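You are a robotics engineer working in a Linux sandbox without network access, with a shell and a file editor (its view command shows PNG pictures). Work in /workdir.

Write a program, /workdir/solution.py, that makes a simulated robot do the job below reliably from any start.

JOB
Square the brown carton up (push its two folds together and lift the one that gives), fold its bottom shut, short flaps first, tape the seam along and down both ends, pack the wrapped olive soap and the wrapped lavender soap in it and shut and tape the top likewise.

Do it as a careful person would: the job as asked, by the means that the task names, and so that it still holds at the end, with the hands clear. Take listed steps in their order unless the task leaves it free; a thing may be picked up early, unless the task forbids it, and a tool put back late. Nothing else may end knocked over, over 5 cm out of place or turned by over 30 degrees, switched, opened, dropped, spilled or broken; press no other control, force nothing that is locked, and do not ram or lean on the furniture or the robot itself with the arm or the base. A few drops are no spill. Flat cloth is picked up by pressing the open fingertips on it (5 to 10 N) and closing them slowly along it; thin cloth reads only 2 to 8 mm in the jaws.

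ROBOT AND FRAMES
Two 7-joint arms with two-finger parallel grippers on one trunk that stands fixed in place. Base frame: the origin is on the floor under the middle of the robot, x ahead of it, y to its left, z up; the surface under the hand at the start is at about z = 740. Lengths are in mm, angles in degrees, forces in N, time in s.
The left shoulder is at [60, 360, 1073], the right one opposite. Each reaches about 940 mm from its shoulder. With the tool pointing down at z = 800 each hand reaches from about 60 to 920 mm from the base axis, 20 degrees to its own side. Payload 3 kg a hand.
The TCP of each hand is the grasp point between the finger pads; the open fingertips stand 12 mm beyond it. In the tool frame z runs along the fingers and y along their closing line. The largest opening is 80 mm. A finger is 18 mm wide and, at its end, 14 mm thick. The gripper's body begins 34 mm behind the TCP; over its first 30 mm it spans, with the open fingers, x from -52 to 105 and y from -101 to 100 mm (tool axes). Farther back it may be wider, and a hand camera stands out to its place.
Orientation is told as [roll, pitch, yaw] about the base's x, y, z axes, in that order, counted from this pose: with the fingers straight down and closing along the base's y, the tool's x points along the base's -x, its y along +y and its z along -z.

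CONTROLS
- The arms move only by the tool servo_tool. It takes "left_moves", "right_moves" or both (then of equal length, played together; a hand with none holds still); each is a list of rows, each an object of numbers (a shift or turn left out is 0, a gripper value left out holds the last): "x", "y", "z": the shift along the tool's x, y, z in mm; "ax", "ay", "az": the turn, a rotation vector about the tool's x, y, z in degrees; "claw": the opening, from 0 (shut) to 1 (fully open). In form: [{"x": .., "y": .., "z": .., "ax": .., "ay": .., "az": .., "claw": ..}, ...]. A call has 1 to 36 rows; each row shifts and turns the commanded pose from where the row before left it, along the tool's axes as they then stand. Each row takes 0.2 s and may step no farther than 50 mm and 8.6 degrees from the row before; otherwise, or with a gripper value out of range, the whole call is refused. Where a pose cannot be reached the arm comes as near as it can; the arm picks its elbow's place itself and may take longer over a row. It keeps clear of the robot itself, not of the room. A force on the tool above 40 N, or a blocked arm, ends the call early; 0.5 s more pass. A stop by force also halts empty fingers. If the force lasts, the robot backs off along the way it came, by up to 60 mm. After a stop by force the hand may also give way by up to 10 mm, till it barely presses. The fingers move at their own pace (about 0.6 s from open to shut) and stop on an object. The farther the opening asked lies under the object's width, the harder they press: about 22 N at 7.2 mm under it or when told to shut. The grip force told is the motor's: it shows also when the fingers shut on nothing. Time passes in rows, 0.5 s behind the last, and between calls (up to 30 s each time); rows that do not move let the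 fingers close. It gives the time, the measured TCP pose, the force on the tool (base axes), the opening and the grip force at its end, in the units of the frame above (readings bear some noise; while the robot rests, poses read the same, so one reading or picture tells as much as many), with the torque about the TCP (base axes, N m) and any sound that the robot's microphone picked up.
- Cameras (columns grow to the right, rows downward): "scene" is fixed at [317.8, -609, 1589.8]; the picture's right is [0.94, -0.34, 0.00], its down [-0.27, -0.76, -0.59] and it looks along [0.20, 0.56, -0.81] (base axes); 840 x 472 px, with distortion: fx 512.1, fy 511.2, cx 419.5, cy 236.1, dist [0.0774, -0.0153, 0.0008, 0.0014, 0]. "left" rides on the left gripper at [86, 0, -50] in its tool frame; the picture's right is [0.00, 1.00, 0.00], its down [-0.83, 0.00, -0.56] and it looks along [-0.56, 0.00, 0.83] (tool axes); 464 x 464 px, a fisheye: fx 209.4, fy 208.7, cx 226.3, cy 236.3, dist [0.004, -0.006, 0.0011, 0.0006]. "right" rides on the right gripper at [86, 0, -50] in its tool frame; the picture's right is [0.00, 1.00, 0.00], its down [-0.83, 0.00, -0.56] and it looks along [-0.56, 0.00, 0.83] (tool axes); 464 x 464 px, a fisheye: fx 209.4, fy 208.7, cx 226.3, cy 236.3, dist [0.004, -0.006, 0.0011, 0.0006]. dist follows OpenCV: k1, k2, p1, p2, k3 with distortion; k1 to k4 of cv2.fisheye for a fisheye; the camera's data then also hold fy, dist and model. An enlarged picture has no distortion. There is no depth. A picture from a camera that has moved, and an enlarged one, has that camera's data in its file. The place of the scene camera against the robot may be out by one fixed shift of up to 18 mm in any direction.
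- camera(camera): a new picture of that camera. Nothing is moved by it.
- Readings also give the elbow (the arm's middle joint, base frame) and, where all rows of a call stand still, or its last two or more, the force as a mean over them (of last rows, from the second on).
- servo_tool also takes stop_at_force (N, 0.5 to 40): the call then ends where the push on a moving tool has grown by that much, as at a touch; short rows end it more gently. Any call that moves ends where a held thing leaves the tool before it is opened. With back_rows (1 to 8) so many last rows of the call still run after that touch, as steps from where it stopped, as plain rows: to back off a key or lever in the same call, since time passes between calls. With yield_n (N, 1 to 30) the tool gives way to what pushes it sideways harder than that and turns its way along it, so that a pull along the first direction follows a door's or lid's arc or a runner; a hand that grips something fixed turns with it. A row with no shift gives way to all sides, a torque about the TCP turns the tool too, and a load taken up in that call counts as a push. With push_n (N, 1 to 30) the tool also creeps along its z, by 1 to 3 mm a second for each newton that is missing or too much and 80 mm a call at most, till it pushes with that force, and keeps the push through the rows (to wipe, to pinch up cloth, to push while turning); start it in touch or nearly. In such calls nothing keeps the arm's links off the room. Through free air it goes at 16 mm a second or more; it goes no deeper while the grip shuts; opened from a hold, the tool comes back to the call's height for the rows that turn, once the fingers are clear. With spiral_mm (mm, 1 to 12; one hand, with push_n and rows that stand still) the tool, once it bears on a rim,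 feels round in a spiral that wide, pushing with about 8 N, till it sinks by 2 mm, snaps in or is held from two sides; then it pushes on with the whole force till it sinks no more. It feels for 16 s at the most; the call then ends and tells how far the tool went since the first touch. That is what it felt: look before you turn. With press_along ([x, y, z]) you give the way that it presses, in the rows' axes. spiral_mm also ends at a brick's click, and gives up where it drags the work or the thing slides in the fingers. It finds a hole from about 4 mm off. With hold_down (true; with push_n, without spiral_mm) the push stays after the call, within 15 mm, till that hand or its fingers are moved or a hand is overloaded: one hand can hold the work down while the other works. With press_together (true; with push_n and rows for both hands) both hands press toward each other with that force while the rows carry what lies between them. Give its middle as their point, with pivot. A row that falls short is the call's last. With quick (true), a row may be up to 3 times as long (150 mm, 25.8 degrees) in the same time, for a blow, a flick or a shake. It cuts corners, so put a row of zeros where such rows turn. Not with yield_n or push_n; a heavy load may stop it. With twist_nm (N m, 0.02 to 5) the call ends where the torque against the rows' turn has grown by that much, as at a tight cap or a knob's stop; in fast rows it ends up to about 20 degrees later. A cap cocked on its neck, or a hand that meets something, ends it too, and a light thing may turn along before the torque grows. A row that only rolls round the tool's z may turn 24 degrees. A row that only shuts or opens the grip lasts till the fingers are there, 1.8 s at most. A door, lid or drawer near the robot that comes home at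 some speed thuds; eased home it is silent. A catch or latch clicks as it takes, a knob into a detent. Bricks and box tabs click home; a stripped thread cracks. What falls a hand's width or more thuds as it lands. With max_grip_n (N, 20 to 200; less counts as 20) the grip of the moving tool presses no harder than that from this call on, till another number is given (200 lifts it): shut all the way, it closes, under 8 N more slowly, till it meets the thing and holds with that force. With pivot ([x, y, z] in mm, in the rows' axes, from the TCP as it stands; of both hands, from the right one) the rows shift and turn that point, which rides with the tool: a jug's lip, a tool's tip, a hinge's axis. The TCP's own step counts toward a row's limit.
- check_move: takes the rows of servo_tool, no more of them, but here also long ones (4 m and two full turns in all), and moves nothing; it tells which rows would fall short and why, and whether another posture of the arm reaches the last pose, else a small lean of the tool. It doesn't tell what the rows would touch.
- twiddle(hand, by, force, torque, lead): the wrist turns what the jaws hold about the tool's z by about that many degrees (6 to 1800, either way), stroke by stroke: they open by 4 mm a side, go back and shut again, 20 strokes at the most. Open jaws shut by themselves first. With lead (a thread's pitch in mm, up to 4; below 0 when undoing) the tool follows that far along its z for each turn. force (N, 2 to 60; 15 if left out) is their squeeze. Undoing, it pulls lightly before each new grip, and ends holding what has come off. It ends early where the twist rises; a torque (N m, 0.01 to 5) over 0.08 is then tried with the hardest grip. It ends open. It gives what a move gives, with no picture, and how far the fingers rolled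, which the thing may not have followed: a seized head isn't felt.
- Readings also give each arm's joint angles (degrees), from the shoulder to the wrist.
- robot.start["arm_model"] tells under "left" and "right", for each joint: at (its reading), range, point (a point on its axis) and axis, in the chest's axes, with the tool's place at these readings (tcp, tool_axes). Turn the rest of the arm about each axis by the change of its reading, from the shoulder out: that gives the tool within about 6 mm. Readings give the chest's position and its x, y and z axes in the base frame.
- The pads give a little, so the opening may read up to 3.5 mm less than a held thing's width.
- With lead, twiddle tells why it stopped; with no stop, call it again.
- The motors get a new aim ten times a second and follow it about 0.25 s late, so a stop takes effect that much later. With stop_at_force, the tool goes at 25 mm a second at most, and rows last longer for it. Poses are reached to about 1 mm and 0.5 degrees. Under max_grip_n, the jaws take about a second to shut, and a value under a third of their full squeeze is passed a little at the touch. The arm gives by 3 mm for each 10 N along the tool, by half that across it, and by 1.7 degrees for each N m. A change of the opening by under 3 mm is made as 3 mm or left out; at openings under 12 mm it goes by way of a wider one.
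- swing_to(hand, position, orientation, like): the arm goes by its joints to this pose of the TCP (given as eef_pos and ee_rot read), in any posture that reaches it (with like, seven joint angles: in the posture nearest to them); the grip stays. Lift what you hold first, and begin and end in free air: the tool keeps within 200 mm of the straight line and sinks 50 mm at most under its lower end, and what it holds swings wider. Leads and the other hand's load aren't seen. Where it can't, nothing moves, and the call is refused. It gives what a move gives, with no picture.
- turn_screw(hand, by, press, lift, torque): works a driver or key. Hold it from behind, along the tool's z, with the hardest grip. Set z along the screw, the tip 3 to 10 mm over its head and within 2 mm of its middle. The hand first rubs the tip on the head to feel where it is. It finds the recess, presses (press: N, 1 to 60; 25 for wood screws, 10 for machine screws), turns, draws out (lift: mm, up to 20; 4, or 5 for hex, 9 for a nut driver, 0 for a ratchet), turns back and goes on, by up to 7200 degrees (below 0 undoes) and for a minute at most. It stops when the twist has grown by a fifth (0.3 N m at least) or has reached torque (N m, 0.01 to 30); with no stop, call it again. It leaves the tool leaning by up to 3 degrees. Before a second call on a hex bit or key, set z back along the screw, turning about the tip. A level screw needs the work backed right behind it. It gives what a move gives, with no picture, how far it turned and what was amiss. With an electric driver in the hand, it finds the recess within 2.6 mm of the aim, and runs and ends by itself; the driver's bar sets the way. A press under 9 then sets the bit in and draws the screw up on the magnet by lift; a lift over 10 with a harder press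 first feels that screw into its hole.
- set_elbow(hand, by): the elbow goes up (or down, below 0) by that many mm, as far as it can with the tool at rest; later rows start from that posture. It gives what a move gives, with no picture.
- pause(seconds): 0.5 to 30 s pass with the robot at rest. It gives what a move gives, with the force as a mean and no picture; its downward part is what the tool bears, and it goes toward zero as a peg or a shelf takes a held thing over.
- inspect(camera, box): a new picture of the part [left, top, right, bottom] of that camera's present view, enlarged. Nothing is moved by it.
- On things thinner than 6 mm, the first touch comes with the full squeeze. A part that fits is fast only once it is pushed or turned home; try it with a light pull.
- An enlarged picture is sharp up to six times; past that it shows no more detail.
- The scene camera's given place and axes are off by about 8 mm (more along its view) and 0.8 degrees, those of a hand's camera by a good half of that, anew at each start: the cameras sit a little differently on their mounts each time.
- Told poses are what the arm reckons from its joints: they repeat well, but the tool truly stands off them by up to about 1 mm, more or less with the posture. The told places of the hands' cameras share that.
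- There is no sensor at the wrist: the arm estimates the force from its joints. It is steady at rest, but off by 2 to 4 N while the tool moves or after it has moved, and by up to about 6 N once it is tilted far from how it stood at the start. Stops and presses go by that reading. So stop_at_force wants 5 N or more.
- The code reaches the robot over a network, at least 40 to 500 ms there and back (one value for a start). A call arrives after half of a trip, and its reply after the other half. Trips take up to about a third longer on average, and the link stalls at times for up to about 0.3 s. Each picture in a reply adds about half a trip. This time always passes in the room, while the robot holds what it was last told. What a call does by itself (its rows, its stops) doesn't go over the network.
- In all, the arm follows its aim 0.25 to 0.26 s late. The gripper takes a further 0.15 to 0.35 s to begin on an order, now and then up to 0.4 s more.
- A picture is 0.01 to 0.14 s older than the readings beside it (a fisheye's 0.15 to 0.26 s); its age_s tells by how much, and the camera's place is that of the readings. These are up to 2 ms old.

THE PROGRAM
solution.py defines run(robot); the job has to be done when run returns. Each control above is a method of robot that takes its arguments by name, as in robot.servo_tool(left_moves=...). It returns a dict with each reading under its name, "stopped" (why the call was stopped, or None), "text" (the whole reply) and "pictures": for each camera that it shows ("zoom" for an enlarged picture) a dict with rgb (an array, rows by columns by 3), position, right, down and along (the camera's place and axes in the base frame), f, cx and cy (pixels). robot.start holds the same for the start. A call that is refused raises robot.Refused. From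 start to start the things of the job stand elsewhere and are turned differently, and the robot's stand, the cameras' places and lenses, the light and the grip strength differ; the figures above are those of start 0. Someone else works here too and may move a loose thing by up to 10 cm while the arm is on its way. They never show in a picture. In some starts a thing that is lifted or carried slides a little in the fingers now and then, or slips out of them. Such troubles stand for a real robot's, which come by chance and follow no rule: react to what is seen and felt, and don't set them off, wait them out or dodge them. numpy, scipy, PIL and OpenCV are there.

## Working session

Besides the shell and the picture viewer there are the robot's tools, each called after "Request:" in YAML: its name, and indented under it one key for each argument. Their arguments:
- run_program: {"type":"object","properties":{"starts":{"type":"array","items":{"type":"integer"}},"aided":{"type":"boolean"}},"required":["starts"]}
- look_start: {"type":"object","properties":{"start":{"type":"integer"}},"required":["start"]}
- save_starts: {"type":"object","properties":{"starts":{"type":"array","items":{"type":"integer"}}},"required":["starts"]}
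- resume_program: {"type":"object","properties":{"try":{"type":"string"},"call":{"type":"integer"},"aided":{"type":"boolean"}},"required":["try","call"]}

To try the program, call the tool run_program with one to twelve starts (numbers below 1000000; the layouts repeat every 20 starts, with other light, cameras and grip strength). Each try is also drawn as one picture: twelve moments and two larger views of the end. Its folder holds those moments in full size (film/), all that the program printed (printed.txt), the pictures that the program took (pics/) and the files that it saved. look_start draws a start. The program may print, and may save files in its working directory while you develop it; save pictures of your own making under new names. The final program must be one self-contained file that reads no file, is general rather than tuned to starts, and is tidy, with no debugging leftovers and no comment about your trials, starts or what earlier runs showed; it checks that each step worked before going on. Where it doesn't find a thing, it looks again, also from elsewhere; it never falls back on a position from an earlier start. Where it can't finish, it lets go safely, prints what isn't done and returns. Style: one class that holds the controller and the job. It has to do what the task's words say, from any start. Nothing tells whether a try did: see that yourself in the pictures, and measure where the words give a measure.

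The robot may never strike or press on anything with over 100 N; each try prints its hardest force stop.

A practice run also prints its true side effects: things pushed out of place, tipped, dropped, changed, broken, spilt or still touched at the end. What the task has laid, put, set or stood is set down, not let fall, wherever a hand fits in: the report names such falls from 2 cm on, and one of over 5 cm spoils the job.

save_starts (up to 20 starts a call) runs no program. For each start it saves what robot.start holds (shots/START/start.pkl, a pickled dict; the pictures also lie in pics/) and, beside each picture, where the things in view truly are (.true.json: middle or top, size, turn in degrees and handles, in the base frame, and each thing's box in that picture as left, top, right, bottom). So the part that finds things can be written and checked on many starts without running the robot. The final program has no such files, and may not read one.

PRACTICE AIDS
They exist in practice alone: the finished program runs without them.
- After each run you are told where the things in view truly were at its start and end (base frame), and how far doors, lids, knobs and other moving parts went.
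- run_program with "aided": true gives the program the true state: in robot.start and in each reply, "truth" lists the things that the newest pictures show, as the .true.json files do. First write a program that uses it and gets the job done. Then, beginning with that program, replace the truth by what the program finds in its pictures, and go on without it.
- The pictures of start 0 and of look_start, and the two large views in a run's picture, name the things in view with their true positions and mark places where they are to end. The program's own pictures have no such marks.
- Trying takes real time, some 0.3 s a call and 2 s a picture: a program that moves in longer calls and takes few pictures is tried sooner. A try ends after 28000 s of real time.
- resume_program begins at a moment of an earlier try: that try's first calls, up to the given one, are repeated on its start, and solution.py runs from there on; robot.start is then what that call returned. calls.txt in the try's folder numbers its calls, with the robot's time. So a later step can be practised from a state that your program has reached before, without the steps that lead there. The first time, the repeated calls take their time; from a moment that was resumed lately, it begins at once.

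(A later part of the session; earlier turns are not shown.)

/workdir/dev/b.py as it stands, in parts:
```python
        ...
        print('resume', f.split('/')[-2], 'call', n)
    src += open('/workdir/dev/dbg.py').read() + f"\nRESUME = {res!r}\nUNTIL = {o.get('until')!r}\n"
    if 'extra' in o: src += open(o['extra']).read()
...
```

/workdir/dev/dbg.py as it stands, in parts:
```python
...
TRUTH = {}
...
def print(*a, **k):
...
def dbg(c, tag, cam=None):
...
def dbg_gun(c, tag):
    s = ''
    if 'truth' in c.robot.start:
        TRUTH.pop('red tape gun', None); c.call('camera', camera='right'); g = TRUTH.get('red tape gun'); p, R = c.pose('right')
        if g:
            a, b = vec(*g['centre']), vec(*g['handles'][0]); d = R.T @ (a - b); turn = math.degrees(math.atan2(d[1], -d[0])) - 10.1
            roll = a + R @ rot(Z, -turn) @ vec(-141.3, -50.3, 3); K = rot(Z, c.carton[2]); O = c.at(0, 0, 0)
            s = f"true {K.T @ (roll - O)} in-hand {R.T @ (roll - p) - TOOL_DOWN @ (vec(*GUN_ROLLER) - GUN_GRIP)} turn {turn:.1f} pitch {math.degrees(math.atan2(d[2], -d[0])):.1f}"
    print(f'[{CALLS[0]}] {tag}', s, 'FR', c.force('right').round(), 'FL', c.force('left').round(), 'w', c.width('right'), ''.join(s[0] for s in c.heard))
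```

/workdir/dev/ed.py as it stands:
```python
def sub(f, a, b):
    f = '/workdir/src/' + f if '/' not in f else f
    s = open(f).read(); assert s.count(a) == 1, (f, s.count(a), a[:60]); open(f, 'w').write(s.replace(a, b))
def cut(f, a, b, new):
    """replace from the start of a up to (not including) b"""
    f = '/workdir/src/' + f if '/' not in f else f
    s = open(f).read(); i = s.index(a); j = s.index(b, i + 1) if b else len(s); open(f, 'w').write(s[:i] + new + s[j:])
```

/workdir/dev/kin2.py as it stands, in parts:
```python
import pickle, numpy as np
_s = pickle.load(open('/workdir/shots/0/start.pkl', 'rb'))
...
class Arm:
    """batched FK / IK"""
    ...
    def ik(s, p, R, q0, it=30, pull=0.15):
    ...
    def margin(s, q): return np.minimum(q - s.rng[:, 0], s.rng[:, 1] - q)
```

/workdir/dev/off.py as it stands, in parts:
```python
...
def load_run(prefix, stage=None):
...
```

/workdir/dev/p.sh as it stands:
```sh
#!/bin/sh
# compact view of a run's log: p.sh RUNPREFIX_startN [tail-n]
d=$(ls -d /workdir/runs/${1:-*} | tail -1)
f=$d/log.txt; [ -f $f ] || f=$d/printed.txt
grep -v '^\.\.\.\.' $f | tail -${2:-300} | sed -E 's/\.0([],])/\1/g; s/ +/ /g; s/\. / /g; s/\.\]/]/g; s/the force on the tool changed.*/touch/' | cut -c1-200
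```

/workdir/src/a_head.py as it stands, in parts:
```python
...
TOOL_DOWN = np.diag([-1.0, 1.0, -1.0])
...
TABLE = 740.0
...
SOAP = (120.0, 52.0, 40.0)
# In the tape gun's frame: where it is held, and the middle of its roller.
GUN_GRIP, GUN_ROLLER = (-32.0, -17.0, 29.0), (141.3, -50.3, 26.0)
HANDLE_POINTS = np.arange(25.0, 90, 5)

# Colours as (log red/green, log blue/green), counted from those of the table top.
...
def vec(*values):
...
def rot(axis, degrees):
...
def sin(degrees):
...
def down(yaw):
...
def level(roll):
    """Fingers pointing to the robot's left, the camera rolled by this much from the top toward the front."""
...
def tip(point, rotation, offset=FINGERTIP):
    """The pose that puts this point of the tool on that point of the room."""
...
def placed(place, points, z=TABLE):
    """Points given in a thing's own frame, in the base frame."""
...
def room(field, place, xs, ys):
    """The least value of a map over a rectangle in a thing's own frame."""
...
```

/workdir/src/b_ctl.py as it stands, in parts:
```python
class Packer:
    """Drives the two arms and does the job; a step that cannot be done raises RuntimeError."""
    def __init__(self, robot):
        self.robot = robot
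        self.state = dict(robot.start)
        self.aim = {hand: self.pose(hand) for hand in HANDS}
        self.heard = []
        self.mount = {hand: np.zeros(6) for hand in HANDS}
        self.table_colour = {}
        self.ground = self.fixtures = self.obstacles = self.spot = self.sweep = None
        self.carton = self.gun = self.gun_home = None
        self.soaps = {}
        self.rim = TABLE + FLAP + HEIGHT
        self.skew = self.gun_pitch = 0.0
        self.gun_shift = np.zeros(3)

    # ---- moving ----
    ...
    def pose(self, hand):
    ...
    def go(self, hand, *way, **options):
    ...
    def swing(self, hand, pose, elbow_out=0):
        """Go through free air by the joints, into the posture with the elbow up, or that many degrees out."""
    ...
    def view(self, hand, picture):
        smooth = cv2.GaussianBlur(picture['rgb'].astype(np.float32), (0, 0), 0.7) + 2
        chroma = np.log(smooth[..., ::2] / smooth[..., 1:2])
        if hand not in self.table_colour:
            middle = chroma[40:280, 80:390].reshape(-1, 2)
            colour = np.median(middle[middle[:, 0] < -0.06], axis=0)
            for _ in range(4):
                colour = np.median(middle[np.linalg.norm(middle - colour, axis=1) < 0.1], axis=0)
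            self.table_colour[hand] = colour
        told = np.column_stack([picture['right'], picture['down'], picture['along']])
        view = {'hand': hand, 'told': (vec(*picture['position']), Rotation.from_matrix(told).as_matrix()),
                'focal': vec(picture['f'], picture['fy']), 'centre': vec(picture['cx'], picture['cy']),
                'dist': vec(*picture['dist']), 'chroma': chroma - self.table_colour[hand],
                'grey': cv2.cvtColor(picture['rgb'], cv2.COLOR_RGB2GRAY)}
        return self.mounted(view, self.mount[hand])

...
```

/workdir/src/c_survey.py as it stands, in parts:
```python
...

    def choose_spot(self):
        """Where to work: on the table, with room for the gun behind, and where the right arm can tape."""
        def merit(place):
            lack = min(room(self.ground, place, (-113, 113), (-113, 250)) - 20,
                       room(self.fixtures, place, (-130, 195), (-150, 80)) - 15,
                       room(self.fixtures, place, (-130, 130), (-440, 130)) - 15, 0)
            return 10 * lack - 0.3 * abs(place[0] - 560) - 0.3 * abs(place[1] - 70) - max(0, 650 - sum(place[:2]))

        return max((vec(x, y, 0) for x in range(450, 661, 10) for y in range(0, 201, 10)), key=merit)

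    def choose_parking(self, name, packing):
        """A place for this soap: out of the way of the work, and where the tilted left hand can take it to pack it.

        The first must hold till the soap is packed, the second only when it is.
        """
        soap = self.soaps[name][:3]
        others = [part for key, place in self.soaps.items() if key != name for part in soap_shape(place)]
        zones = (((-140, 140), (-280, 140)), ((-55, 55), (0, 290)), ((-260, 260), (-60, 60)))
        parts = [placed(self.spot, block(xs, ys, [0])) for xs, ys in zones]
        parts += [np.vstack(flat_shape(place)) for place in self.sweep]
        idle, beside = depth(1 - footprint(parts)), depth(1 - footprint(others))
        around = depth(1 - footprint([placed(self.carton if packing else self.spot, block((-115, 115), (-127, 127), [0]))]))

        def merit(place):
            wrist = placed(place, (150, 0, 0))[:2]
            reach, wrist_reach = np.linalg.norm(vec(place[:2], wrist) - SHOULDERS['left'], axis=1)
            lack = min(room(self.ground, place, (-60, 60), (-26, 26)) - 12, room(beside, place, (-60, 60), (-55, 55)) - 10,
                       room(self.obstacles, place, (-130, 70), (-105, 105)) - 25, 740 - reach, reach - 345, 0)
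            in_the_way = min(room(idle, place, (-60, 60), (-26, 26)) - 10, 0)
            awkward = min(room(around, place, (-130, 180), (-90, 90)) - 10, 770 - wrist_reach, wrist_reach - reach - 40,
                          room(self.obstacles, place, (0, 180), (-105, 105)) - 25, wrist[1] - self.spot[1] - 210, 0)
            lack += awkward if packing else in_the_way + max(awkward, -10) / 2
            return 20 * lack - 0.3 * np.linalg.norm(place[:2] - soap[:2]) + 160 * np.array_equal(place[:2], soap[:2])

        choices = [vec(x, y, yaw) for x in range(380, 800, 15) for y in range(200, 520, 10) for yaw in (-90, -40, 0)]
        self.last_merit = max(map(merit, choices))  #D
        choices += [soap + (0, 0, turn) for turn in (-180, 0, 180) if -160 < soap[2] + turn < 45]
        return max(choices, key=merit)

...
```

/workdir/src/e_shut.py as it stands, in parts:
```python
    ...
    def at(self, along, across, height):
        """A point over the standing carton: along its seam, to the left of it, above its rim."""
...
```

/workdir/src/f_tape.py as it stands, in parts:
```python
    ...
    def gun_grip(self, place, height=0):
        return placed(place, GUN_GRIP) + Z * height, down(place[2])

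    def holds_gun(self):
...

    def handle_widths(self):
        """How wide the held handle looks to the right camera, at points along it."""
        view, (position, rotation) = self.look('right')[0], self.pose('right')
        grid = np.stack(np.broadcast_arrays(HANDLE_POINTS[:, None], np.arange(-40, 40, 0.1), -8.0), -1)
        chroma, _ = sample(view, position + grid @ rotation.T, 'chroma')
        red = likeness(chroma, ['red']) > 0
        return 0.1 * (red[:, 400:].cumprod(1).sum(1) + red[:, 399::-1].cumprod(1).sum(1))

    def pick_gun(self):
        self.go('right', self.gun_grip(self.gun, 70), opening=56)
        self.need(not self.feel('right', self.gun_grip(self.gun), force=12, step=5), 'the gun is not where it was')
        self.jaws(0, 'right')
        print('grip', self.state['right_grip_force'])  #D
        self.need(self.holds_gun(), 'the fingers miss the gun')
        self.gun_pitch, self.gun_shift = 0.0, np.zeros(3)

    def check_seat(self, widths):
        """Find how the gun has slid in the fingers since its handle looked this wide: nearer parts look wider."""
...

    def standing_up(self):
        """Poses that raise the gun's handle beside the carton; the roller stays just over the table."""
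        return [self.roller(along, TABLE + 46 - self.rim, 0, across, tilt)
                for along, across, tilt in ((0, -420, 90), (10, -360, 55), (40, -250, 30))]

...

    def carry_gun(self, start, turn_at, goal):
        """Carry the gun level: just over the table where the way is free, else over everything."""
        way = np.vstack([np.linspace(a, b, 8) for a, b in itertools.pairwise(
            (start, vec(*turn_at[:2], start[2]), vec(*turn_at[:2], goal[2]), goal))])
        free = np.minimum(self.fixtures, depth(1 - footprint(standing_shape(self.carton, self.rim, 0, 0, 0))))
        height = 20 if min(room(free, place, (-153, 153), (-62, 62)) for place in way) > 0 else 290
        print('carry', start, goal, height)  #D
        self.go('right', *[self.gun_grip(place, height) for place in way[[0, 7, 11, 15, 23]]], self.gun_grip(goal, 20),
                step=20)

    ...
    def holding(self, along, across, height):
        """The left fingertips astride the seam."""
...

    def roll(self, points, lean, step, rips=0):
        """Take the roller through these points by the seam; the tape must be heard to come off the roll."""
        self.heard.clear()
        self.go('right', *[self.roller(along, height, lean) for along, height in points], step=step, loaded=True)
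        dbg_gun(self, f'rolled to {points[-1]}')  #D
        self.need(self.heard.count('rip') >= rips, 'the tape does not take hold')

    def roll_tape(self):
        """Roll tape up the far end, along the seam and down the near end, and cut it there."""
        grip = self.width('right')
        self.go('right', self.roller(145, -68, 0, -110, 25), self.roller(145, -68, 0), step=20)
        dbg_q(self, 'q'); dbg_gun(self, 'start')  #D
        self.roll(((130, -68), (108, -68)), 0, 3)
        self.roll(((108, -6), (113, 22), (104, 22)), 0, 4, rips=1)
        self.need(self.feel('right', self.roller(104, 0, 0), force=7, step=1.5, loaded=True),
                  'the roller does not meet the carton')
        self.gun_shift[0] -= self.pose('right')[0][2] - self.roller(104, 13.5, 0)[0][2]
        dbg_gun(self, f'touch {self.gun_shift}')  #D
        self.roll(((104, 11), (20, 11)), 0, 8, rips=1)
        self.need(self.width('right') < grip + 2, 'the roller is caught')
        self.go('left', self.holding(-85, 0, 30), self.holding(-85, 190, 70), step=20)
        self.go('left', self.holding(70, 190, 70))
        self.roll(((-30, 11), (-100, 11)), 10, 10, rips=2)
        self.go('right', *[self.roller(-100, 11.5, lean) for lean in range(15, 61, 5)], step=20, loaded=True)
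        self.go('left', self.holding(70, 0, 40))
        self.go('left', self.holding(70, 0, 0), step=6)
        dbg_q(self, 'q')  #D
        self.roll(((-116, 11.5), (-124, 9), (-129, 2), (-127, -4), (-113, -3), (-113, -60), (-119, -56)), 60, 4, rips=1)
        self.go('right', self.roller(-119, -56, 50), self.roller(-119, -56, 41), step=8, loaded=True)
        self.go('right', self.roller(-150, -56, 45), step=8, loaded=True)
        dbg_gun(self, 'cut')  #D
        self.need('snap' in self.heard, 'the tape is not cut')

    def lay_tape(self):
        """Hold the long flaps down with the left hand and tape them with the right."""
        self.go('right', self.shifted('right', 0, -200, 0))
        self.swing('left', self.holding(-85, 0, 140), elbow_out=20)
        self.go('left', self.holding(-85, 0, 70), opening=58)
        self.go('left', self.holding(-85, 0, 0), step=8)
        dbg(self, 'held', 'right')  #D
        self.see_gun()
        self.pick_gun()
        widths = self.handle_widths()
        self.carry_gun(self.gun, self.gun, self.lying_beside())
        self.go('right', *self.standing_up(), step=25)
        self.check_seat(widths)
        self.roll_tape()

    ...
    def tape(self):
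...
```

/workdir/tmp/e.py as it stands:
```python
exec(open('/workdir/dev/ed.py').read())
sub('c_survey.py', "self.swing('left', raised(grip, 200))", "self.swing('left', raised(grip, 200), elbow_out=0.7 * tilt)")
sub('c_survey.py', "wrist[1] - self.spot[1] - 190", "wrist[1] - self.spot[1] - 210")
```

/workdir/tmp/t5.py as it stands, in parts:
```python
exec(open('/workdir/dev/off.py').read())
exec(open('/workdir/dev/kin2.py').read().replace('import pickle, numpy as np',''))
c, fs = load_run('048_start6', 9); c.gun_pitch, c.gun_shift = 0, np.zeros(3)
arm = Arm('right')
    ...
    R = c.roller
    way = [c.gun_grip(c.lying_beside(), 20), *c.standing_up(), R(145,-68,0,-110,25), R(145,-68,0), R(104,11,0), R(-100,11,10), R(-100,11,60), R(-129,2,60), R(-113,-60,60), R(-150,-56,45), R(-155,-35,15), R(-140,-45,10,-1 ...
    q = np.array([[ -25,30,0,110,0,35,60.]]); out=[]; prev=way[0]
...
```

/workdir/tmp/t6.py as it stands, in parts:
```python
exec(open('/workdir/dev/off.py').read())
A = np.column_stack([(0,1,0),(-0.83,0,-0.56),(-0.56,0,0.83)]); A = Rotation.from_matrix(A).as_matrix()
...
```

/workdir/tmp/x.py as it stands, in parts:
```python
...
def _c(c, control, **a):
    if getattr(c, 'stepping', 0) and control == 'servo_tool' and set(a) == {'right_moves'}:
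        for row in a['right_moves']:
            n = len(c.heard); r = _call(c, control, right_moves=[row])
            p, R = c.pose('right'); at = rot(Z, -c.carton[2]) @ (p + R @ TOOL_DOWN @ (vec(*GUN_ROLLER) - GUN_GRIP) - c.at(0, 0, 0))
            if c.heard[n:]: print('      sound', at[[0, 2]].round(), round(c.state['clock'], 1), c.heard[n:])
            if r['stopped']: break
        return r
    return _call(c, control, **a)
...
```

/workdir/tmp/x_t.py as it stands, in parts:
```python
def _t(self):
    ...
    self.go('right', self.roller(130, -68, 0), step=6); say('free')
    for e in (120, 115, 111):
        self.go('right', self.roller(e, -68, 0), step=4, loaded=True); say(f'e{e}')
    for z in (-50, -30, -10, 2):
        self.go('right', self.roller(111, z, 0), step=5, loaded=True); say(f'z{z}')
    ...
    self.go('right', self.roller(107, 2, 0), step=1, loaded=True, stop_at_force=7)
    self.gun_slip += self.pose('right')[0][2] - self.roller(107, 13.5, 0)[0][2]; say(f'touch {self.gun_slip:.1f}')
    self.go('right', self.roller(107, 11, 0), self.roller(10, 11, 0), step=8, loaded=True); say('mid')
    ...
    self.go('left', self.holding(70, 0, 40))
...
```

```bash
cd /workdir
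python3 - <<'E'
exec(open('/workdir/dev/ed.py').read())
sub('a_head.py', """# In the tape gun's frame: where it is held, and the middle of its roller.
GUN_GRIP, GUN_ROLLER = (-32.0, -17.0, 29.0), (141.3, -50.3, 26.0)
HANDLE_POINTS = np.arange(25.0, 90, 5)
""", """# In the tape gun's frame: where it is held, and the middle of its roller. The hand leans back over the
# handle: that lengthens the pads' bite on it and leaves the gun next to no room to droop.
GUN_GRIP, GUN_ROLLER, GUN_LEAN = (-40.0, -17.0, 30.0), (141.3, -50.3, 26.0), 17.0
""")
sub('b_ctl.py', "        self.skew = self.gun_pitch = 0.0\n        self.gun_shift = np.zeros(3)\n", "        self.skew = self.gun_slip = 0.0\n")
f = 'f_tape.py'
sub(f, "Z * height, down(place[2])", "Z * height, down(place[2]) @ rot(Y, -GUN_LEAN)")
cut(f, "    def handle_widths", "    def pick_gun", "")
cut(f, "        self.gun_pitch, self.gun_shift = 0.0", "    def standing_up", '''        self.gun_slip = 0.0

    def roller(self, along, height, lean, across=0, tilt=0):
        """The gun's roller by the carton, its handle leaning toward the robot and tilted to the left."""
        offset = TOOL_DOWN @ (vec(*GUN_ROLLER) - GUN_GRIP + X * self.gun_slip)
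        position, rotation = tip(self.at(along, across, height), rot(Z, self.carton[2]) @ rot(X, -tilt) @ level(-lean), offset)
        return position, rotation @ rot(Y, -GUN_LEAN)

''')
sub(f, "self.gun_shift[0] -= self.pose", "self.gun_slip += self.pose")
sub(f, "touch {self.gun_shift}", "touch {self.gun_slip:.1f}")
sub(f, "        widths = self.handle_widths()\n", "")
sub(f, "        self.check_seat(widths)\n", "")
sub(f, """        self.roll(((130, -68), (108, -68)), 0, 3)
        self.roll(((108, -6), (113, 22), (104, 22)), 0, 4, rips=1)
""", """        self.roll(((130, -68), (112, -68)), 0, 3)
        self.roll(((105, -6), (113, 20), (104, 20)), 0, 4, rips=2)
""")
sub(f, """        self.go('left', self.holding(70, 0, 40))
        self.go('left', self.holding(70, 0, 0), step=6)
""", """        self.hold_flaps(70, 30)
""")
cut(f, "        self.roll(((-116, 11.5)", "        dbg_gun(self, 'cut')", """        self.roll(((-116, 11.5), (-124, 9), (-129, 2), (-127, -4), (-117, -3), (-113, -60)), 60, 4, rips=1)
        self.heard.clear()
        self.go('right', self.roller(-114, -57, 46), self.roller(-118, -56, 32), step=3, loaded=True)
        dbg_gun(self, 'blade')  #D
        self.go('right', self.roller(-150, -54, 32), step=8, loaded=True)
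""")
sub(f, """        self.go('left', self.holding(-85, 0, 70), opening=58)
        self.go('left', self.holding(-85, 0, 0), step=8)
""", """        self.hold_flaps(-85, 70)
""")
sub(f, "    def roll(self, points", """    def hold_flaps(self, along, height):
        self.go('left', self.holding(along, 0, height), opening=58)
        self.go('left', self.holding(along, 0, 2), step=8)
        self.go('left', *[self.aim['left']] * 6, loaded=True, push_n=18, hold_down=True)

    def roll(self, points""")
sub(f, """        for _ in range(4):
            if self.holds_gun():""", """        self.swing('left', (vec(450, 380, 1100), TOOL_DOWN))
        for _ in range(4):
            if self.holds_gun():""")
sub('/workdir/dev/dbg.py', "g = TRUTH.get('red tape gun'); p, R = c.pose('right')", "g = TRUTH.get('red tape gun'); p, R = c.pose('right'); R = R @ rot(Y, GUN_LEAN)")
sub('/workdir/dev/dbg.py', "vec(-141.3, -50.3, 3)", "rot(Y, math.degrees(math.atan2(d[2], -d[0]))) @ vec(-141.3, -50.3, 3)")
sub('/workdir/tmp/x_step.py', "p, R = c.pose('right'); at", "p, R = c.pose('right'); R = R @ rot(Y, GUN_LEAN); at")
E
cat >> tmp/x_look.py <<'E'

_persist = Packer.persist
Packer.persist = lambda c, step, recover=None, tries=4: _persist(c, step, recover, min(tries, 3))
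E
cat tmp/x_look.py tmp/x_step.py > tmp/x.py
sed -i 's/c.gun_pitch, c.gun_shift = 0, np.zeros(3)/c.gun_slip = 0/; s/R(-150,-56,45)/R(-150,-56,32)/' tmp/t5.py; python3 tmp/t5.py | cut -c1-140; python3 dev/b.py extra=tmp/x.py; sh dev/p.sh 050_start14 1000 | grep -E "^(spot|table)"
```

```text
(450, 200, 0) 917 7:12 7:19 7:41 4:51 7:38 5:49 7:52 5:42 5:0! 5:0! 5:0! 5:0 5:22 4:33 4:51 7:34 7:14 [[ 98.  53. -57. 119.  43.  50. 105.]]
(450, 200, 0) 843 7:12 7:19 7:41 4:51 7:44 5:45 5:51 5:33 5:0! 5:0! 5:0! 5:0! 5:16 4:33 4:50 7:26 7:9 [[ 93.  48. -52. 120.  35.  46. 110.]]
(480, 170, 0) 917 7:13 7:20 7:43 4:53 7:40 5:53 7:52 4:45 5:0! 5:0! 5:0! 5:7 5:29 4:30 4:52 7:35 7:15 [[ 90.  50. -53. 119.  36.  46. 104.]]
(480, 170, 0) 843 7:13 7:20 7:43 4:53 7:45 5:50 5:55 5:39 5:0! 5:0! 5:0! 5:4 5:22 4:31 4:52 7:30 7:11 [[ 86.  46. -49. 120.  31.  44. 108.]]
(570, 80, 0) 917 7:15 7:23 7:47 7:59 7:40 2:53 7:51 4:43 5:15 5:10 5:10 4:26 4:32 4:29 7:58 7:44 7:21 [[ 71.  49. -48. 113.  30.  43.  98.]]
(570, 80, 0) 843 7:15 7:23 7:47 7:59 7:45 2:47 7:58 4:42 5:12 5:8 5:9 4:25 4:32 4:29 7:57 7:41 7:18 [[ 68.  47. -45. 113.  25.  42. 101.]]
(560, 90, 3) 917 7:15 7:23 7:47 7:59 7:39 2:52 7:50 4:43 5:19 5:14 5:14 4:25 4:32 4:29 7:58 7:44 7:22 [[ 70.  49. -46. 112.  28.  42.  97.]]
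(560, 90, 3) 843 7:15 7:23 7:47 7:59 7:45 2:46 7:57 4:42 5:16 5:11 5:13 4:24 4:31 4:29 7:57 7:42 7:19 [[ 67.  47. -43. 113.  23.  41. 100.]]
(600, 60, -3) 917 7:15 7:23 7:46 7:58 7:38 2:51 7:49 4:45 5:15 5:10 5:11 4:27 4:34 4:31 7:57 7:43 7:21 [[ 67.  50. -48. 111.  30.  44.  98.]
(600, 60, -3) 843 7:15 7:23 7:46 7:58 7:44 2:45 7:56 4:44 5:12 5:8 5:9 5:25 4:34 4:31 7:56 7:40 7:18 [[ 64.  48. -44. 111.  25.  43. 101.]]
0.0
table front 236.0 left 502.0
spot [460 190 0] leaflet [ 746 -70 -100]
```

```bash
cd /workdir && grep -E "^(17[4-9]|18[0-2]) " runs/050_start14/q.txt | cut -d' ' -f1,16- | cut -c1-100 | tail -5; cat > tmp/t7.py <<'E'
exec(open('/workdir/dev/off.py').read())
exec(open('/workdir/dev/kin2.py').read().replace('import pickle, numpy as np',''))
c, fs = load_run('048_start6', 9); c.gun_slip = 0
arm = Arm('right'); rng = np.random.default_rng(0)
Q0 = vec(13, 2, 32, 157, 130, 76, -44) + rng.normal(0, 1, (40, 7)) * (40, 25, 40, 5, 15, 15, 15)
def best(w):
    q, e, P = arm.ik(np.tile(w[0], (40, 1)), np.tile(w[1], (40, 1, 1)), Q0, it=25)
    m = np.where((e < 1) & (q[:, 4] > 0), arm.margin(q).min(1), -9); return m.max(), q[m.argmax()]
for yaw in (0, -10, -20):
  print('yaw', yaw)
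  for y in (60, 100, 140, 170, 200):
    row = []
    for x in (440, 460, 480, 520, 560):
        c.carton = vec(x, y, yaw); ms = []
        for c.rim in (917, 843):
            ms += [best(c.roller(*a))[0] for a in ((-129, 2, 60), (-113, -60, 60))]
        row.append(f'{min(ms):3.0f}')
    print(y, *row)
c.carton = vec(460, 190, 0); print(best(c.roller(-129, 2, 60)))
E
python3 tmp/t7.py
```

```text
177 r [215, 170, 1043] [22, -4, 43, 148, 145, 62, -39] 22
178 r [215, 170, 1043] [22, -4, 43, 148, 145, 62, -39] 22
179 r [196, 168, 975] [23, 9, 43, 149, 146, 66, -52] 22
181 r [240, 173, 1012] [20, 5, 42, 146, 141, 64, -25] 22
182 r [198, 169, 1005] [22, 2, 44, 150, 147, 65, -31] 22
yaw 0
60  -9  -9  -9   4  10
100  -9  -9  -9  -9   6
140  -9  -9  -9  -9   2
170  -9  -9  -9  -9  -9
200  -9  -9  -9  -9  -9
yaw -10
60  -9  -9  -9  -9  -9
100  -9  -9  -9  -9  -9
140  -9  -9  -9  -9  -9
170  -9  -9  -9  -9  -9
200  -9  -9  -9  -9  -9
yaw -20
60  -9  -9  -9  -9  -9
100  -9  -9  -9  -9  -9
140  -9  -9  -9  -9  -9
170  -9  -9  -9  -9  -9
200  -9  -9  -9  -9  -9
(np.float64(-9.0), array([  8.6,  13.9,  66.2, 146.7, 164. ,  53.9, -74.4]))
```

```bash
cd /workdir && python3 - <<'E'
s=open('tmp/t7.py').read()
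s=s[:s.index('for yaw in')]+'''
for GUN_LEAN, yaw, lean in ((17, 10, 60), (17, 20, 60), (17, 0, 50), (17, 10, 50), (8, 0, 60), (0, 0, 60)):
  out = []
  for y in (60, 100, 140, 170, 200):
    row = []
    for x in (450, 480, 520, 560):
        c.carton = vec(x, y, yaw); ms = []
        for c.rim in (917, 843):
            ms += [best(c.roller(*a))[0] for a in ((-129, 2, lean), (-113, -60, lean))]
        row.append(f'{min(ms):2.0f}')
    out.append(f'y{y}: ' + ' '.join(row))
  print((GUN_LEAN, yaw, lean), ' | '.join(out))
'''
open('tmp/t7.py','w').write(s)
E
python3 tmp/t7.py
```

```text
(17, 10, 60) y60:  4  7 12 17 | y100:  7 11 16 21 | y140:  5 10 17 24 | y170:  3  8 15 21 | y200:  0  5 12 18
(17, 20, 60) y60:  4  7 10 10 | y100:  8 11 15 18 | y140: 13 16 20 25 | y170: 17 20 24 28 | y200: 20 23 28 32
(17, 0, 50) y60: -9  1  9 16 | y100: -9 -9  5 11 | y140: -9 -9  2  8 | y170: -9 -9 -9  6 | y200: -9 -9 -9  4
(17, 10, 50) y60:  8 11 16 21 | y100: 11 15 20 25 | y140: 10 16 22 28 | y170:  8 13 20 27 | y200:  6 11 18 25
(8, 0, 60) y60:  2  7 14 19 | y100: -9  4 12 19 | y140: -9  1  8 15 | y170: -9 -9  6 13 | y200: -9 -9  5 11
(0, 0, 60) y60: 10 13 17 21 | y100: 12 17 22 27 | y140:  9 14 21 28 | y170:  7 12 19 26 | y200:  6 11 17 24
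```

```bash
cd /workdir && python3 - <<'E'
exec(open('/workdir/dev/ed.py').read())
f = 'f_tape.py'
cut(f, "        return [self.roller(along, TABLE + 46", "    def carry_gun", '''        return [self.roller(along + across * sin(self.carton[2]), TABLE + 46 - self.rim, 0, across, tilt)
                for along, across, tilt in ((0, -450, 90), (10, -380, 55), (40, -250, 30))]

    def lying_beside(self):
        """The gun's place before it is stood up."""
        yaw = self.carton[2] - 90
        return vec(*placed((*self.standing_up()[0][0][:2], yaw), -vec(*GUN_GRIP))[:2], yaw)

''')
cut('c_survey.py', "    def choose_spot", "    def choose_parking", '''    def choose_spot(self):
        """Where to work: on the table, with room for the gun, and placed and turned so that the right arm can tape."""
        def merit(place):
            square = (*place[:2], 0)
            lack = min(room(self.ground, square, (-113, 113), (-113, 250)) - 20,
                       room(self.fixtures, place, (-130, 195), (-120, 80)) - 15,
                       room(self.fixtures, square, (-130, 130), (-470, 130)) - 15, 0)
            return 10 * lack - 0.3 * abs(place[0] - 560) - 0.3 * abs(place[1] - 70) - max(0, 650 - sum(place[:2]))

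        return max((vec(x, y, np.interp(x, (480, 560), (14, 4))) for x in range(450, 661, 10) for y in range(0, 201, 10)),
                   key=merit)

''')
E
sed -i 's/for spot in .*/for spot in ((450,200,14),(480,170,14),(520,130,9),(560,90,4),(570,80,4)):/' tmp/t5.py; python3 tmp/t5.py | cut -c1-120; python3 dev/b.py extra=tmp/x.py
```

```text
(450, 200, 14) 917 7:15 7:25 4:38 4:53 7:39 2:50 7:49 4:45 5:15 5:10 5:10 4:27 4:34 4:31 4:52 4:38 7:20 [[ 97.  39. -51.
(450, 200, 14) 843 7:15 7:25 4:38 4:53 2:44 2:44 7:56 4:43 5:12 5:7 5:8 5:25 4:33 4:31 4:52 4:37 7:16 [[ 94.  36. -49. 1
(480, 170, 14) 917 7:16 7:26 4:40 4:55 7:39 2:49 7:49 4:44 4:20 4:17 5:17 4:25 4:32 4:30 4:54 4:40 7:22 [[ 90.  38. -49.
(480, 170, 14) 843 7:16 7:26 4:40 4:55 2:44 2:43 7:56 4:42 5:19 5:15 5:15 4:24 4:32 4:30 4:54 4:39 7:18 [[ 86.  35. -46.
(520, 130, 9) 917 7:16 7:25 4:45 4:58 7:40 2:51 7:50 4:43 4:19 4:16 5:17 4:24 4:31 4:30 4:58 4:45 7:23 [[ 80.  41. -48. 
(520, 130, 9) 843 7:16 7:25 4:45 4:58 7:45 2:45 7:57 4:42 5:18 5:14 5:15 4:24 4:31 4:30 4:57 4:45 7:19 [[ 76.  38. -44. 
(560, 90, 4) 917 7:16 7:25 7:49 7:60 7:39 2:51 7:50 4:43 4:20 4:16 5:16 4:24 4:32 4:30 7:59 7:46 7:23 [[ 70.  44. -45. 1
(560, 90, 4) 843 7:16 7:25 7:49 7:60 7:45 2:45 7:57 4:42 5:18 5:14 5:15 4:24 4:31 4:30 7:58 7:44 7:19 [[ 66.  41. -42. 1
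(570, 80, 4) 917 7:16 7:25 7:49 7:60 7:39 2:50 7:50 4:43 4:19 4:16 4:17 4:24 4:32 4:30 7:59 7:47 7:23 [[ 67.  44. -44. 1
(570, 80, 4) 843 7:16 7:25 7:49 7:60 7:44 2:44 7:56 4:42 4:18 4:15 5:17 4:24 4:31 4:30 7:58 7:45 7:20 [[ 63.  41. -41. 1
0.0
```

Request:
run_program:
  starts: [6,14,9]
  aided: true

```text
start 6: the program ran to its end; ended at 526 s after 276 calls; force stops 0; side effects: parcel back bottom is still touched; parcel front bottom is still touched; parcel gun is still touched; picture: runs/051_start6/film.png
truly, at the start (base frame, mm): brown carton middle [649.0, -23.0, 742.0], turned -90.0 degrees; wrapped olive soap middle [513.0, 224.0, 760.0], turned -121.0 degrees; brown carton inside top [604.0, -23.0, 818.0], turned -90.0 degrees; wrapped lavender soap middle [751.0, 186.0, 760.0], turned 110.0 degrees; brown carton back wall middle [649.0, -173.0, 751.0], turned to 178.0 degrees (shut 90.0, open 0.0); brown carton back top flap middle [738.0, -173.0, 751.0], turned to 0.0 degrees (shut 90.0, open 0.0); brown carton right wall middle [649.0, -209.0, 744.0], turned to 2.0 degrees (shut 90.0, open 0.0); brown carton right top flap middle [734.0, -208.0, 744.0], turned to -0.0 degrees (shut 90.0, open 0.0); brown carton back bottom flap middle [560.0, -173.0, 751.0], turned to 0.0 degrees (shut 90.0, open 0.0); brown carton right bottom flap middle [564.0, -209.0, 744.0], turned to -0.0 degrees (shut 90.0, open 0.0); brown carton front top flap middle [738.0, -23.0, 742.0], turned to 0.0 degrees (shut 90.0, open 0.0); brown carton left wall middle [649.0, 12.0, 748.0], turned to 2.0 degrees (shut 90.0, open 0.0); brown carton left top flap middle [734.0, 12.0, 748.0], turned to 0.0 degrees (shut 90.0, open 0.0); brown carton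 front bottom flap middle [560.0, -24.0, 742.0], turned to 0.0 degrees (shut 90.0, open 0.0); brown carton left bottom flap middle [564.0, 12.0, 748.0], turned to 0.0 degrees (shut 90.0, open 0.0); red tape gun middle [689.0, -486.0, 769.0], turned 10.0 degrees
truly, at the end (base frame, mm): brown carton middle [564.0, -6.0, 867.0], turned 7.0 degrees; wrapped olive soap middle [514.0, 410.0, 760.0], turned 0.0 degrees; brown carton inside top [555.0, 70.0, 911.0], turned 7.0 degrees; wrapped lavender soap middle [679.0, 339.0, 760.0], turned -180.0 degrees; brown carton right bottom flap middle [631.0, 81.0, 913.0], turned to 90.0 degrees (shut 90.0, open 0.0); red tape gun middle [347.0, 38.0, 967.0], turned 7.0 degrees; brown carton back bottom flap middle [556.0, 109.0, 917.0], turned to 90.3 degrees (shut 90.0, open 0.0); brown carton right wall middle [669.0, 85.0, 866.0], turned to 87.4 degrees (shut 90.0, open 0.0); brown carton front bottom flap middle [559.0, 32.0, 917.0], turned to 90.3 degrees (shut 90.0, open 0.0); brown carton back wall middle [551.0, 147.0, 867.0], turned to 92.6 degrees (shut 90.0, open 0.0); brown carton left bottom flap middle [485.0, 59.0, 914.0], turned to 90.0 degrees (shut 90.0, open 0.0); brown carton right top flap middle [668.0, 85.0, 781.0], turned to 0.0 degrees (shut 90.0, open 0.0); brown carton left wall middle [447.0, 56.0, 867.0], turned to 87.4 degrees (shut 90.0, open 0.0); brown carton back top flap middle [551.0, 148.0, 778.0], turned to -1.2 degrees (shut 90.0, open 0.0); brown carton front top flap middle [564.0, -5.0, 778.0], turned to 1.7 degrees (shut 90.0, open 0.0); brown carton left top flap middle [447.0, 56.0, 782.0], turned to -0.0 degrees (shut 90.0, open 0.0)
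truly, parts that move: brown carton back wall turns from 90 (shut) to 0 (open) degrees: 178 at the start, 45 to 178 on the way, 92.6 at the end; brown carton back top flap turns from 90 (shut) to 0 (open) degrees: 0 at the start, -2.3 to 2.2 on the way, -1.2 at the end; brown carton right wall turns from 90 (shut) to 0 (open) degrees: 2 at the start, 2 to 135 on the way, 87.4 at the end; brown carton right top flap turns from 90 (shut) to 0 (open) degrees: -0 at the start, -0 to -0 on the way, 0 at the end; brown carton back bottom flap turns from 90 (shut) to 0 (open) degrees: 0 at the start, -80.8 to 90.3 on the way, 90.3 at the end; brown carton right bottom flap turns from 90 (shut) to 0 (open) degrees: -0 at the start, -0 to 169.2 on the way, 90 at the end; brown carton front top flap turns from 90 (shut) to 0 (open) degrees: 0 at the start, -0.8 to 2.9 on the way, 1.7 at the end; brown carton left wall turns from 90 (shut) to 0 (open) degrees: 2 at the start, 2 to 135 on the way, 87.4 at the end
FAILED the tape does not take hold

start 14: the program ran to its end; ended at 495 s after 251 calls; force stops 1, the hardest at 40 N; side effects: parcel gun is still touched; picture: runs/051_start14/film.png
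truly, at the start (base frame, mm): brown carton middle [490.0, -112.0, 742.0], turned -99.0 degrees; wrapped olive soap middle [356.0, 185.0, 760.0], turned 167.0 degrees; brown carton inside top [446.0, -105.0, 818.0], turned -99.0 degrees; wrapped lavender soap middle [477.0, 143.0, 760.0], turned -80.0 degrees; leaflet middle [746.0, -70.0, 873.0], turned -100.0 degrees; brown carton back top flap middle [554.0, -274.0, 751.0], turned to 0.0 degrees (shut 90.0, open 0.0); brown carton right top flap middle [544.0, -308.0, 744.0], turned to -0.0 degrees (shut 90.0, open 0.0); brown carton front top flap middle [578.0, -126.0, 742.0], turned to 0.0 degrees (shut 90.0, open 0.0); brown carton left top flap middle [579.0, -91.0, 748.0], turned to 0.0 degrees (shut 90.0, open 0.0); brown carton back wall middle [466.0, -260.0, 751.0], turned to 178.0 degrees (shut 90.0, open 0.0); brown carton right wall middle [460.0, -295.0, 744.0], turned to 2.0 degrees (shut 90.0, open 0.0); brown carton left wall middle [495.0, -78.0, 748.0], turned to 2.0 degrees (shut 90.0, open 0.0); brown carton left bottom flap middle [412.0, -64.0, 748.0], turned to 0.0 degrees (shut 90.0, open 0.0); brown carton back bottom flap middle [378.0, -246.0, 751.0], turned to 0.0 degrees (shut 90.0, open 0.0); brown carton right bottom flap middle [377.0, -281.0, 744.0], turned to -0.0 degrees (shut 90.0, open 0.0); brown carton front bottom flap middle [402.0, -98.0, 742.0], turned to 0.0 degrees (shut 90.0, open 0.0)
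truly, at the end (base frame, mm): brown carton middle [461.0, 124.0, 866.0], turned 22.0 degrees; wrapped olive soap middle [529.0, 449.0, 760.0], turned -179.0 degrees; brown carton inside top [432.0, 195.0, 911.0], turned 22.0 degrees; wrapped lavender soap middle [664.0, 449.0, 760.0], turned 0.0 degrees; red tape gun middle [502.0, 222.0, 1072.0], turned -77.0 degrees; brown carton back bottom flap middle [424.0, 234.0, 917.0], turned to 90.3 degrees (shut 90.0, open 0.0); brown carton back wall middle [410.0, 269.0, 866.0], turned to 92.6 degrees (shut 90.0, open 0.0); brown carton left bottom flap middle [367.0, 168.0, 913.0], turned to 90.0 degrees (shut 90.0, open 0.0); brown carton right bottom flap middle [503.0, 225.0, 913.0], turned to 90.0 degrees (shut 90.0, open 0.0); brown carton front bottom flap middle [447.0, 160.0, 917.0], turned to 90.3 degrees (shut 90.0, open 0.0); brown carton left wall middle [331.0, 155.0, 866.0], turned to 87.4 degrees (shut 90.0, open 0.0); brown carton back top flap middle [410.0, 269.0, 778.0], turned to -0.1 degrees (shut 90.0, open 0.0); brown carton right wall middle [539.0, 238.0, 866.0], turned to 87.4 degrees (shut 90.0, open 0.0); brown carton front top flap middle [461.0, 125.0, 778.0], turned to 1.0 degrees (shut 90.0, open 0.0)
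truly, parts that move: brown carton back top flap turns from 90 (shut) to 0 (open) degrees: 0 at the start, -1 to 0.8 on the way, -0.1 at the end; brown carton right top flap turns from 90 (shut) to 0 (open) degrees: -0 at the start, -0 to -0 on the way, -0 at the end; brown carton front top flap turns from 90 (shut) to 0 (open) degrees: 0 at the start, 0 to 2.2 on the way, 1 at the end; brown carton left top flap turns from 90 (shut) to 0 (open) degrees: 0 at the start, 0 to 0 on the way, 0 at the end; brown carton back wall turns from 90 (shut) to 0 (open) degrees: 178 at the start, 45.1 to 178 on the way, 92.6 at the end; brown carton right wall turns from 90 (shut) to 0 (open) degrees: 2 at the start, 2 to 134.9 on the way, 87.4 at the end; brown carton left wall turns from 90 (shut) to 0 (open) degrees: 2 at the start, 2 to 134.9 on the way, 87.4 at the end; brown carton left bottom flap turns from 90 (shut) to 0 (open) degrees: 0 at the start, 0 to 165.1 on the way, 90 at the end
FAILED the left hand does not get through

start 9: the program ran to its end; ended at 432 s after 221 calls; force stops 0; side effects: parcel back bottom is still touched; parcel front bottom is still touched; parcel gun is still touched; picture: runs/051_start9/film.png
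truly, at the start (base frame, mm): wrapped olive soap middle [302.0, 89.0, 760.0], turned 90.0 degrees; brown carton inside top [526.0, 21.0, 818.0], turned -118.0 degrees; wrapped lavender soap middle [476.0, 214.0, 760.0], turned 121.0 degrees; brown carton back wall middle [495.0, -133.0, 751.0], turned to 178.0 degrees (shut 90.0, open 0.0); brown carton back top flap middle [574.0, -174.0, 751.0], turned to 0.0 degrees (shut 90.0, open 0.0); brown carton right wall middle [479.0, -164.0, 744.0], turned to 2.0 degrees (shut 90.0, open 0.0); brown carton right top flap middle [554.0, -203.0, 744.0], turned to -0.0 degrees (shut 90.0, open 0.0); brown carton back bottom flap middle [417.0, -91.0, 751.0], turned to 0.0 degrees (shut 90.0, open 0.0); brown carton front top flap middle [644.0, -42.0, 742.0], turned to 0.0 degrees (shut 90.0, open 0.0); brown carton right bottom flap middle [404.0, -124.0, 744.0], turned to -0.0 degrees (shut 90.0, open 0.0); brown carton left wall middle [582.0, 31.0, 748.0], turned to 2.0 degrees (shut 90.0, open 0.0); brown carton left top flap middle [657.0, -9.0, 748.0], turned to 0.0 degrees (shut 90.0, open 0.0); brown carton front bottom flap middle [487.0, 41.0, 742.0], turned to 0.0 degrees (shut 90.0, open 0.0); brown carton left bottom flap middle [506.0, 71.0, 748.0], turned to 0.0 degrees (shut 90.0, open 0.0); leaflet middle [833.0, -186.0, 873.0], turned -101.0 degrees
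truly, at the end (base frame, mm): brown carton middle [548.0, 21.0, 866.0], turned 7.0 degrees; wrapped olive soap middle [410.0, 371.0, 760.0], turned -180.0 degrees; brown carton inside top [538.0, 97.0, 911.0], turned 7.0 degrees; wrapped lavender soap middle [544.0, 441.0, 760.0], turned -180.0 degrees; brown carton left bottom flap middle [468.0, 87.0, 913.0], turned to 90.0 degrees (shut 90.0, open 0.0); red tape gun middle [563.0, -248.0, 789.0], turned -82.0 degrees; brown carton left wall middle [430.0, 83.0, 866.0], turned to 87.7 degrees (shut 90.0, open 0.0); brown carton front bottom flap middle [543.0, 59.0, 917.0], turned to 90.3 degrees (shut 90.0, open 0.0); brown carton back bottom flap middle [539.0, 136.0, 917.0], turned to 90.3 degrees (shut 90.0, open 0.0); brown carton back wall middle [534.0, 174.0, 866.0], turned to 92.3 degrees (shut 90.0, open 0.0); brown carton left top flap middle [430.0, 83.0, 781.0], turned to 0.0 degrees (shut 90.0, open 0.0); brown carton right bottom flap middle [614.0, 108.0, 913.0], turned to 90.0 degrees (shut 90.0, open 0.0); brown carton front top flap middle [548.0, 21.0, 778.0], turned to 1.0 degrees (shut 90.0, open 0.0); brown carton back top flap middle [534.0, 174.0, 778.0], turned to 0.1 degrees (shut 90.0, open 0.0); leaflet middle [833.0, -186.0, 873.0], turned -101.0 degrees
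truly, parts that move: brown carton back wall turns from 90 (shut) to 0 (open) degrees: 178 at the start, 45.1 to 178 on the way, 92.3 at the end; brown carton back top flap turns from 90 (shut) to 0 (open) degrees: 0 at the start, -0.7 to 0.8 on the way, 0.1 at the end; brown carton right wall turns from 90 (shut) to 0 (open) degrees: 2 at the start, 2 to 134.9 on the way, 88.5 at the end; brown carton right top flap turns from 90 (shut) to 0 (open) degrees: -0 at the start, -0 to -0 on the way, -0 at the end; brown carton back bottom flap turns from 90 (shut) to 0 (open) degrees: 0 at the start, -81.3 to 90.3 on the way, 90.3 at the end; brown carton front top flap turns from 90 (shut) to 0 (open) degrees: 0 at the start, -0.6 to 1.6 on the way, 1 at the end; brown carton right bottom flap turns from 90 (shut) to 0 (open) degrees: -0 at the start, -0 to 169 on the way, 90 at the end; brown carton left wall turns from 90 (shut) to 0 (open) degrees: 2 at the start, 2 to 134.9 on the way, 87.7 at the end
FAILED the right hand does not get through
```

```bash
cd /workdir; cat > dev/g.sh <<'E'
#!/bin/sh
# taping part of a log: g.sh RUN first last
sh /workdir/dev/p.sh $1 2000 | sed -n '/^== 9/,$p' | grep -v -E "^(q |carry|gun \[|\[[0-9]+\] standing)" | sed -E 's/rolled to //; s/in-hand \[[^]]*\] //; s/ C \[.* t:[^ ]*//' | sed -n "${2:-1},${3:-22}p" | cut -c1-${4:-135}
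E
for s in 6 14 9; do echo == $s; sh dev/g.sh 051_start$s 2 20; done
```

```text
== 6
[147|245s] held FL [-3 -1 17] FR [ 1 1 -0]
grip 19.5
[158] start true [146.5 3.3 -65.6] turn 0.3 pitch 1.3 FR [-0 1 -9] FL [-5 -2 17] w 22.0 
[160] (112, -68) true [126.5 3.2 -67.5] turn 2.9 pitch 1.3 FR [ 6 0 -8] FL [-5 -2 18] w 22.8 
[162] (104, 20) true [105.2 3 20.4] turn 0.6 pitch 0.9 FR [ 2 0 -7] FL [-4 -2 18] w 22.0 rr
 STOP 163 stopped in row 8 (right hand): touch
[164] touch -0.4 true [105.2 3 13.4] turn 0.7 pitch 0.9 FR [ 2 -0 -1] FL [-5 -2 18] w 22.0 rrr
[166] (20, 11) true [22.4 1.5 13.4] turn 0.4 pitch 0.6 FR [ 4 -1 2] FL [-4 -2 17] w 22.0 rr
[170] (-100, 11) true [-95.3 0.3 13.6] turn 0.5 pitch 0.0 FR [ 4 -2 4] FL [-2 0 -1] w 22.0 rrr
[176] (-113, -60) true [-124.4 -2.3 -76 ] turn -4.8 pitch -0.7 FR [-2 -2 -5] FL [-3 0 17] w 23.6 
Trying again, as the tape does not take hold.
 >> 179 heard: snap
[197|354s] held FL [-5 1 19] FR [ 1 1 -0]
grip 19.5
[208] start true [148.1 6.8 -66.6] turn 0.3 pitch 2.3 FR [ 1 1 -8] FL [-4 -0 18] w 22.0 s
[210] (112, -68) true [127.6 3.5 -68.5] turn 2.8 pitch 1.2 FR [ 6 1 -7] FL [-4 -0 18] w 22.8 
[212] (104, 20) true [106.3 3.5 20.4] turn 0.5 pitch 0.9 FR [ 0 -0 -6] FL [-4 -1 18] w 22.0 rr
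 STOP 213 stopped in row 8 (right hand): touch
[214] touch 0.9 true [106 3.5 13.5] turn 0.3 pitch 1.0 FR [ 2 0 -2] FL [-3 -1 18] w 22.0 rrr
== 14
[149|261s] held FL [-3 -1 19] FR [0 0 0]
grip 43.1
[161] start true [149 -1 -68] turn 0.6 pitch -0.4 FR [-1 1 -1] FL [-1 -2 19] w 21.8 
[163] (112, -68) true [125.1 -1.5 -67.7] turn 0.7 pitch -0.2 FR [ 5 5 -1] FL [-2 -2 18] w 22.1 
[165] (104, 20) true [108.8 0.2 19 ] turn 0.8 pitch -0.3 FR [-0 1 -4] FL [-1 -0 17] w 21.8 rr
 STOP 166 stopped in row 8 (right hand): touch
[167] touch -0.4 true [105.7 -1.2 13.7] turn 0.2 pitch -0.7 FR [ 0 0 -2] FL [-1 -0 17] w 21.8 rrr
[169] (20, 11) true [21.4 1.4 13.4] turn 0.5 pitch -0.3 FR [-1 -0 4] FL [-1 -0 19] w 21.8 rr
 >> 170 left hand out of reach, approached as far as the arm can: row 12 (row 12: joint 2, 4 at its end (1 is at the shoulder); short b
Trying again, as the left hand does not get through.
 >> 173 heard: snap
 STOP 175 stopped in row 6 (right hand): touch
[190|354s] held FL [-2 0 18] FR [-0 -1 0]
grip 43.1
[201] start true [147.3 -0.1 -66.5] turn 0.3 pitch -0.5 FR [-1 0 -2] FL [-0 0 18] w 21.8 rrs
[203] (112, -68) true [127.3 -1.2 -67.2] turn 1.4 pitch -0.2 FR [ 6 3 -2] FL [-2 -1 17] w 22.1 
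[205] (104, 20) true [108.1 -0.6 19.9] turn 1.0 pitch -0.6 FR [-3 1 -3] FL [-0 1 17] w 21.8 rrr
 STOP 206 stopped in row 8 (right hand): touch
[207] touch -0.2 true [107.2 -2.8 13.1] turn 0.9 pitch -1.2 FR [-2 2 2] FL [-0 0 17] w 21.8 rrr
== 9
[157|277s] held FL [-4 1 18] FR [ 0 -2 1]
grip 42.0
 >> 165 right hand out of reach, approached as far as the arm can: row 32 (row 32: the arm would meet the other arm; short by 19.0 mm a
Trying again, as the right hand does not get through.
 STOP 170 stopped in row 5 (right hand): touch
[185|345s] held FL [-2 1 18] FR [ 0 -1 0]
grip 42.0
 >> 193 right hand out of reach, approached as far as the arm can: row 33 (row 33: the arm would meet the other arm; short by 20.0 mm a
Trying again, as the right hand does not get through.
[213|412s] held FL [-3 -0 18] FR [ 1 -1 1]
grip 41.8
 >> 221 right hand out of reach, approached as far as the arm can: row 33 (row 33: the arm would meet the other arm; short by 20.0 mm a
FAILED the right hand does not get through ['_t', 'tape', '<lambda>', 'persist', 'lay_tape', 'carry_gun', 'go', 'need']
```

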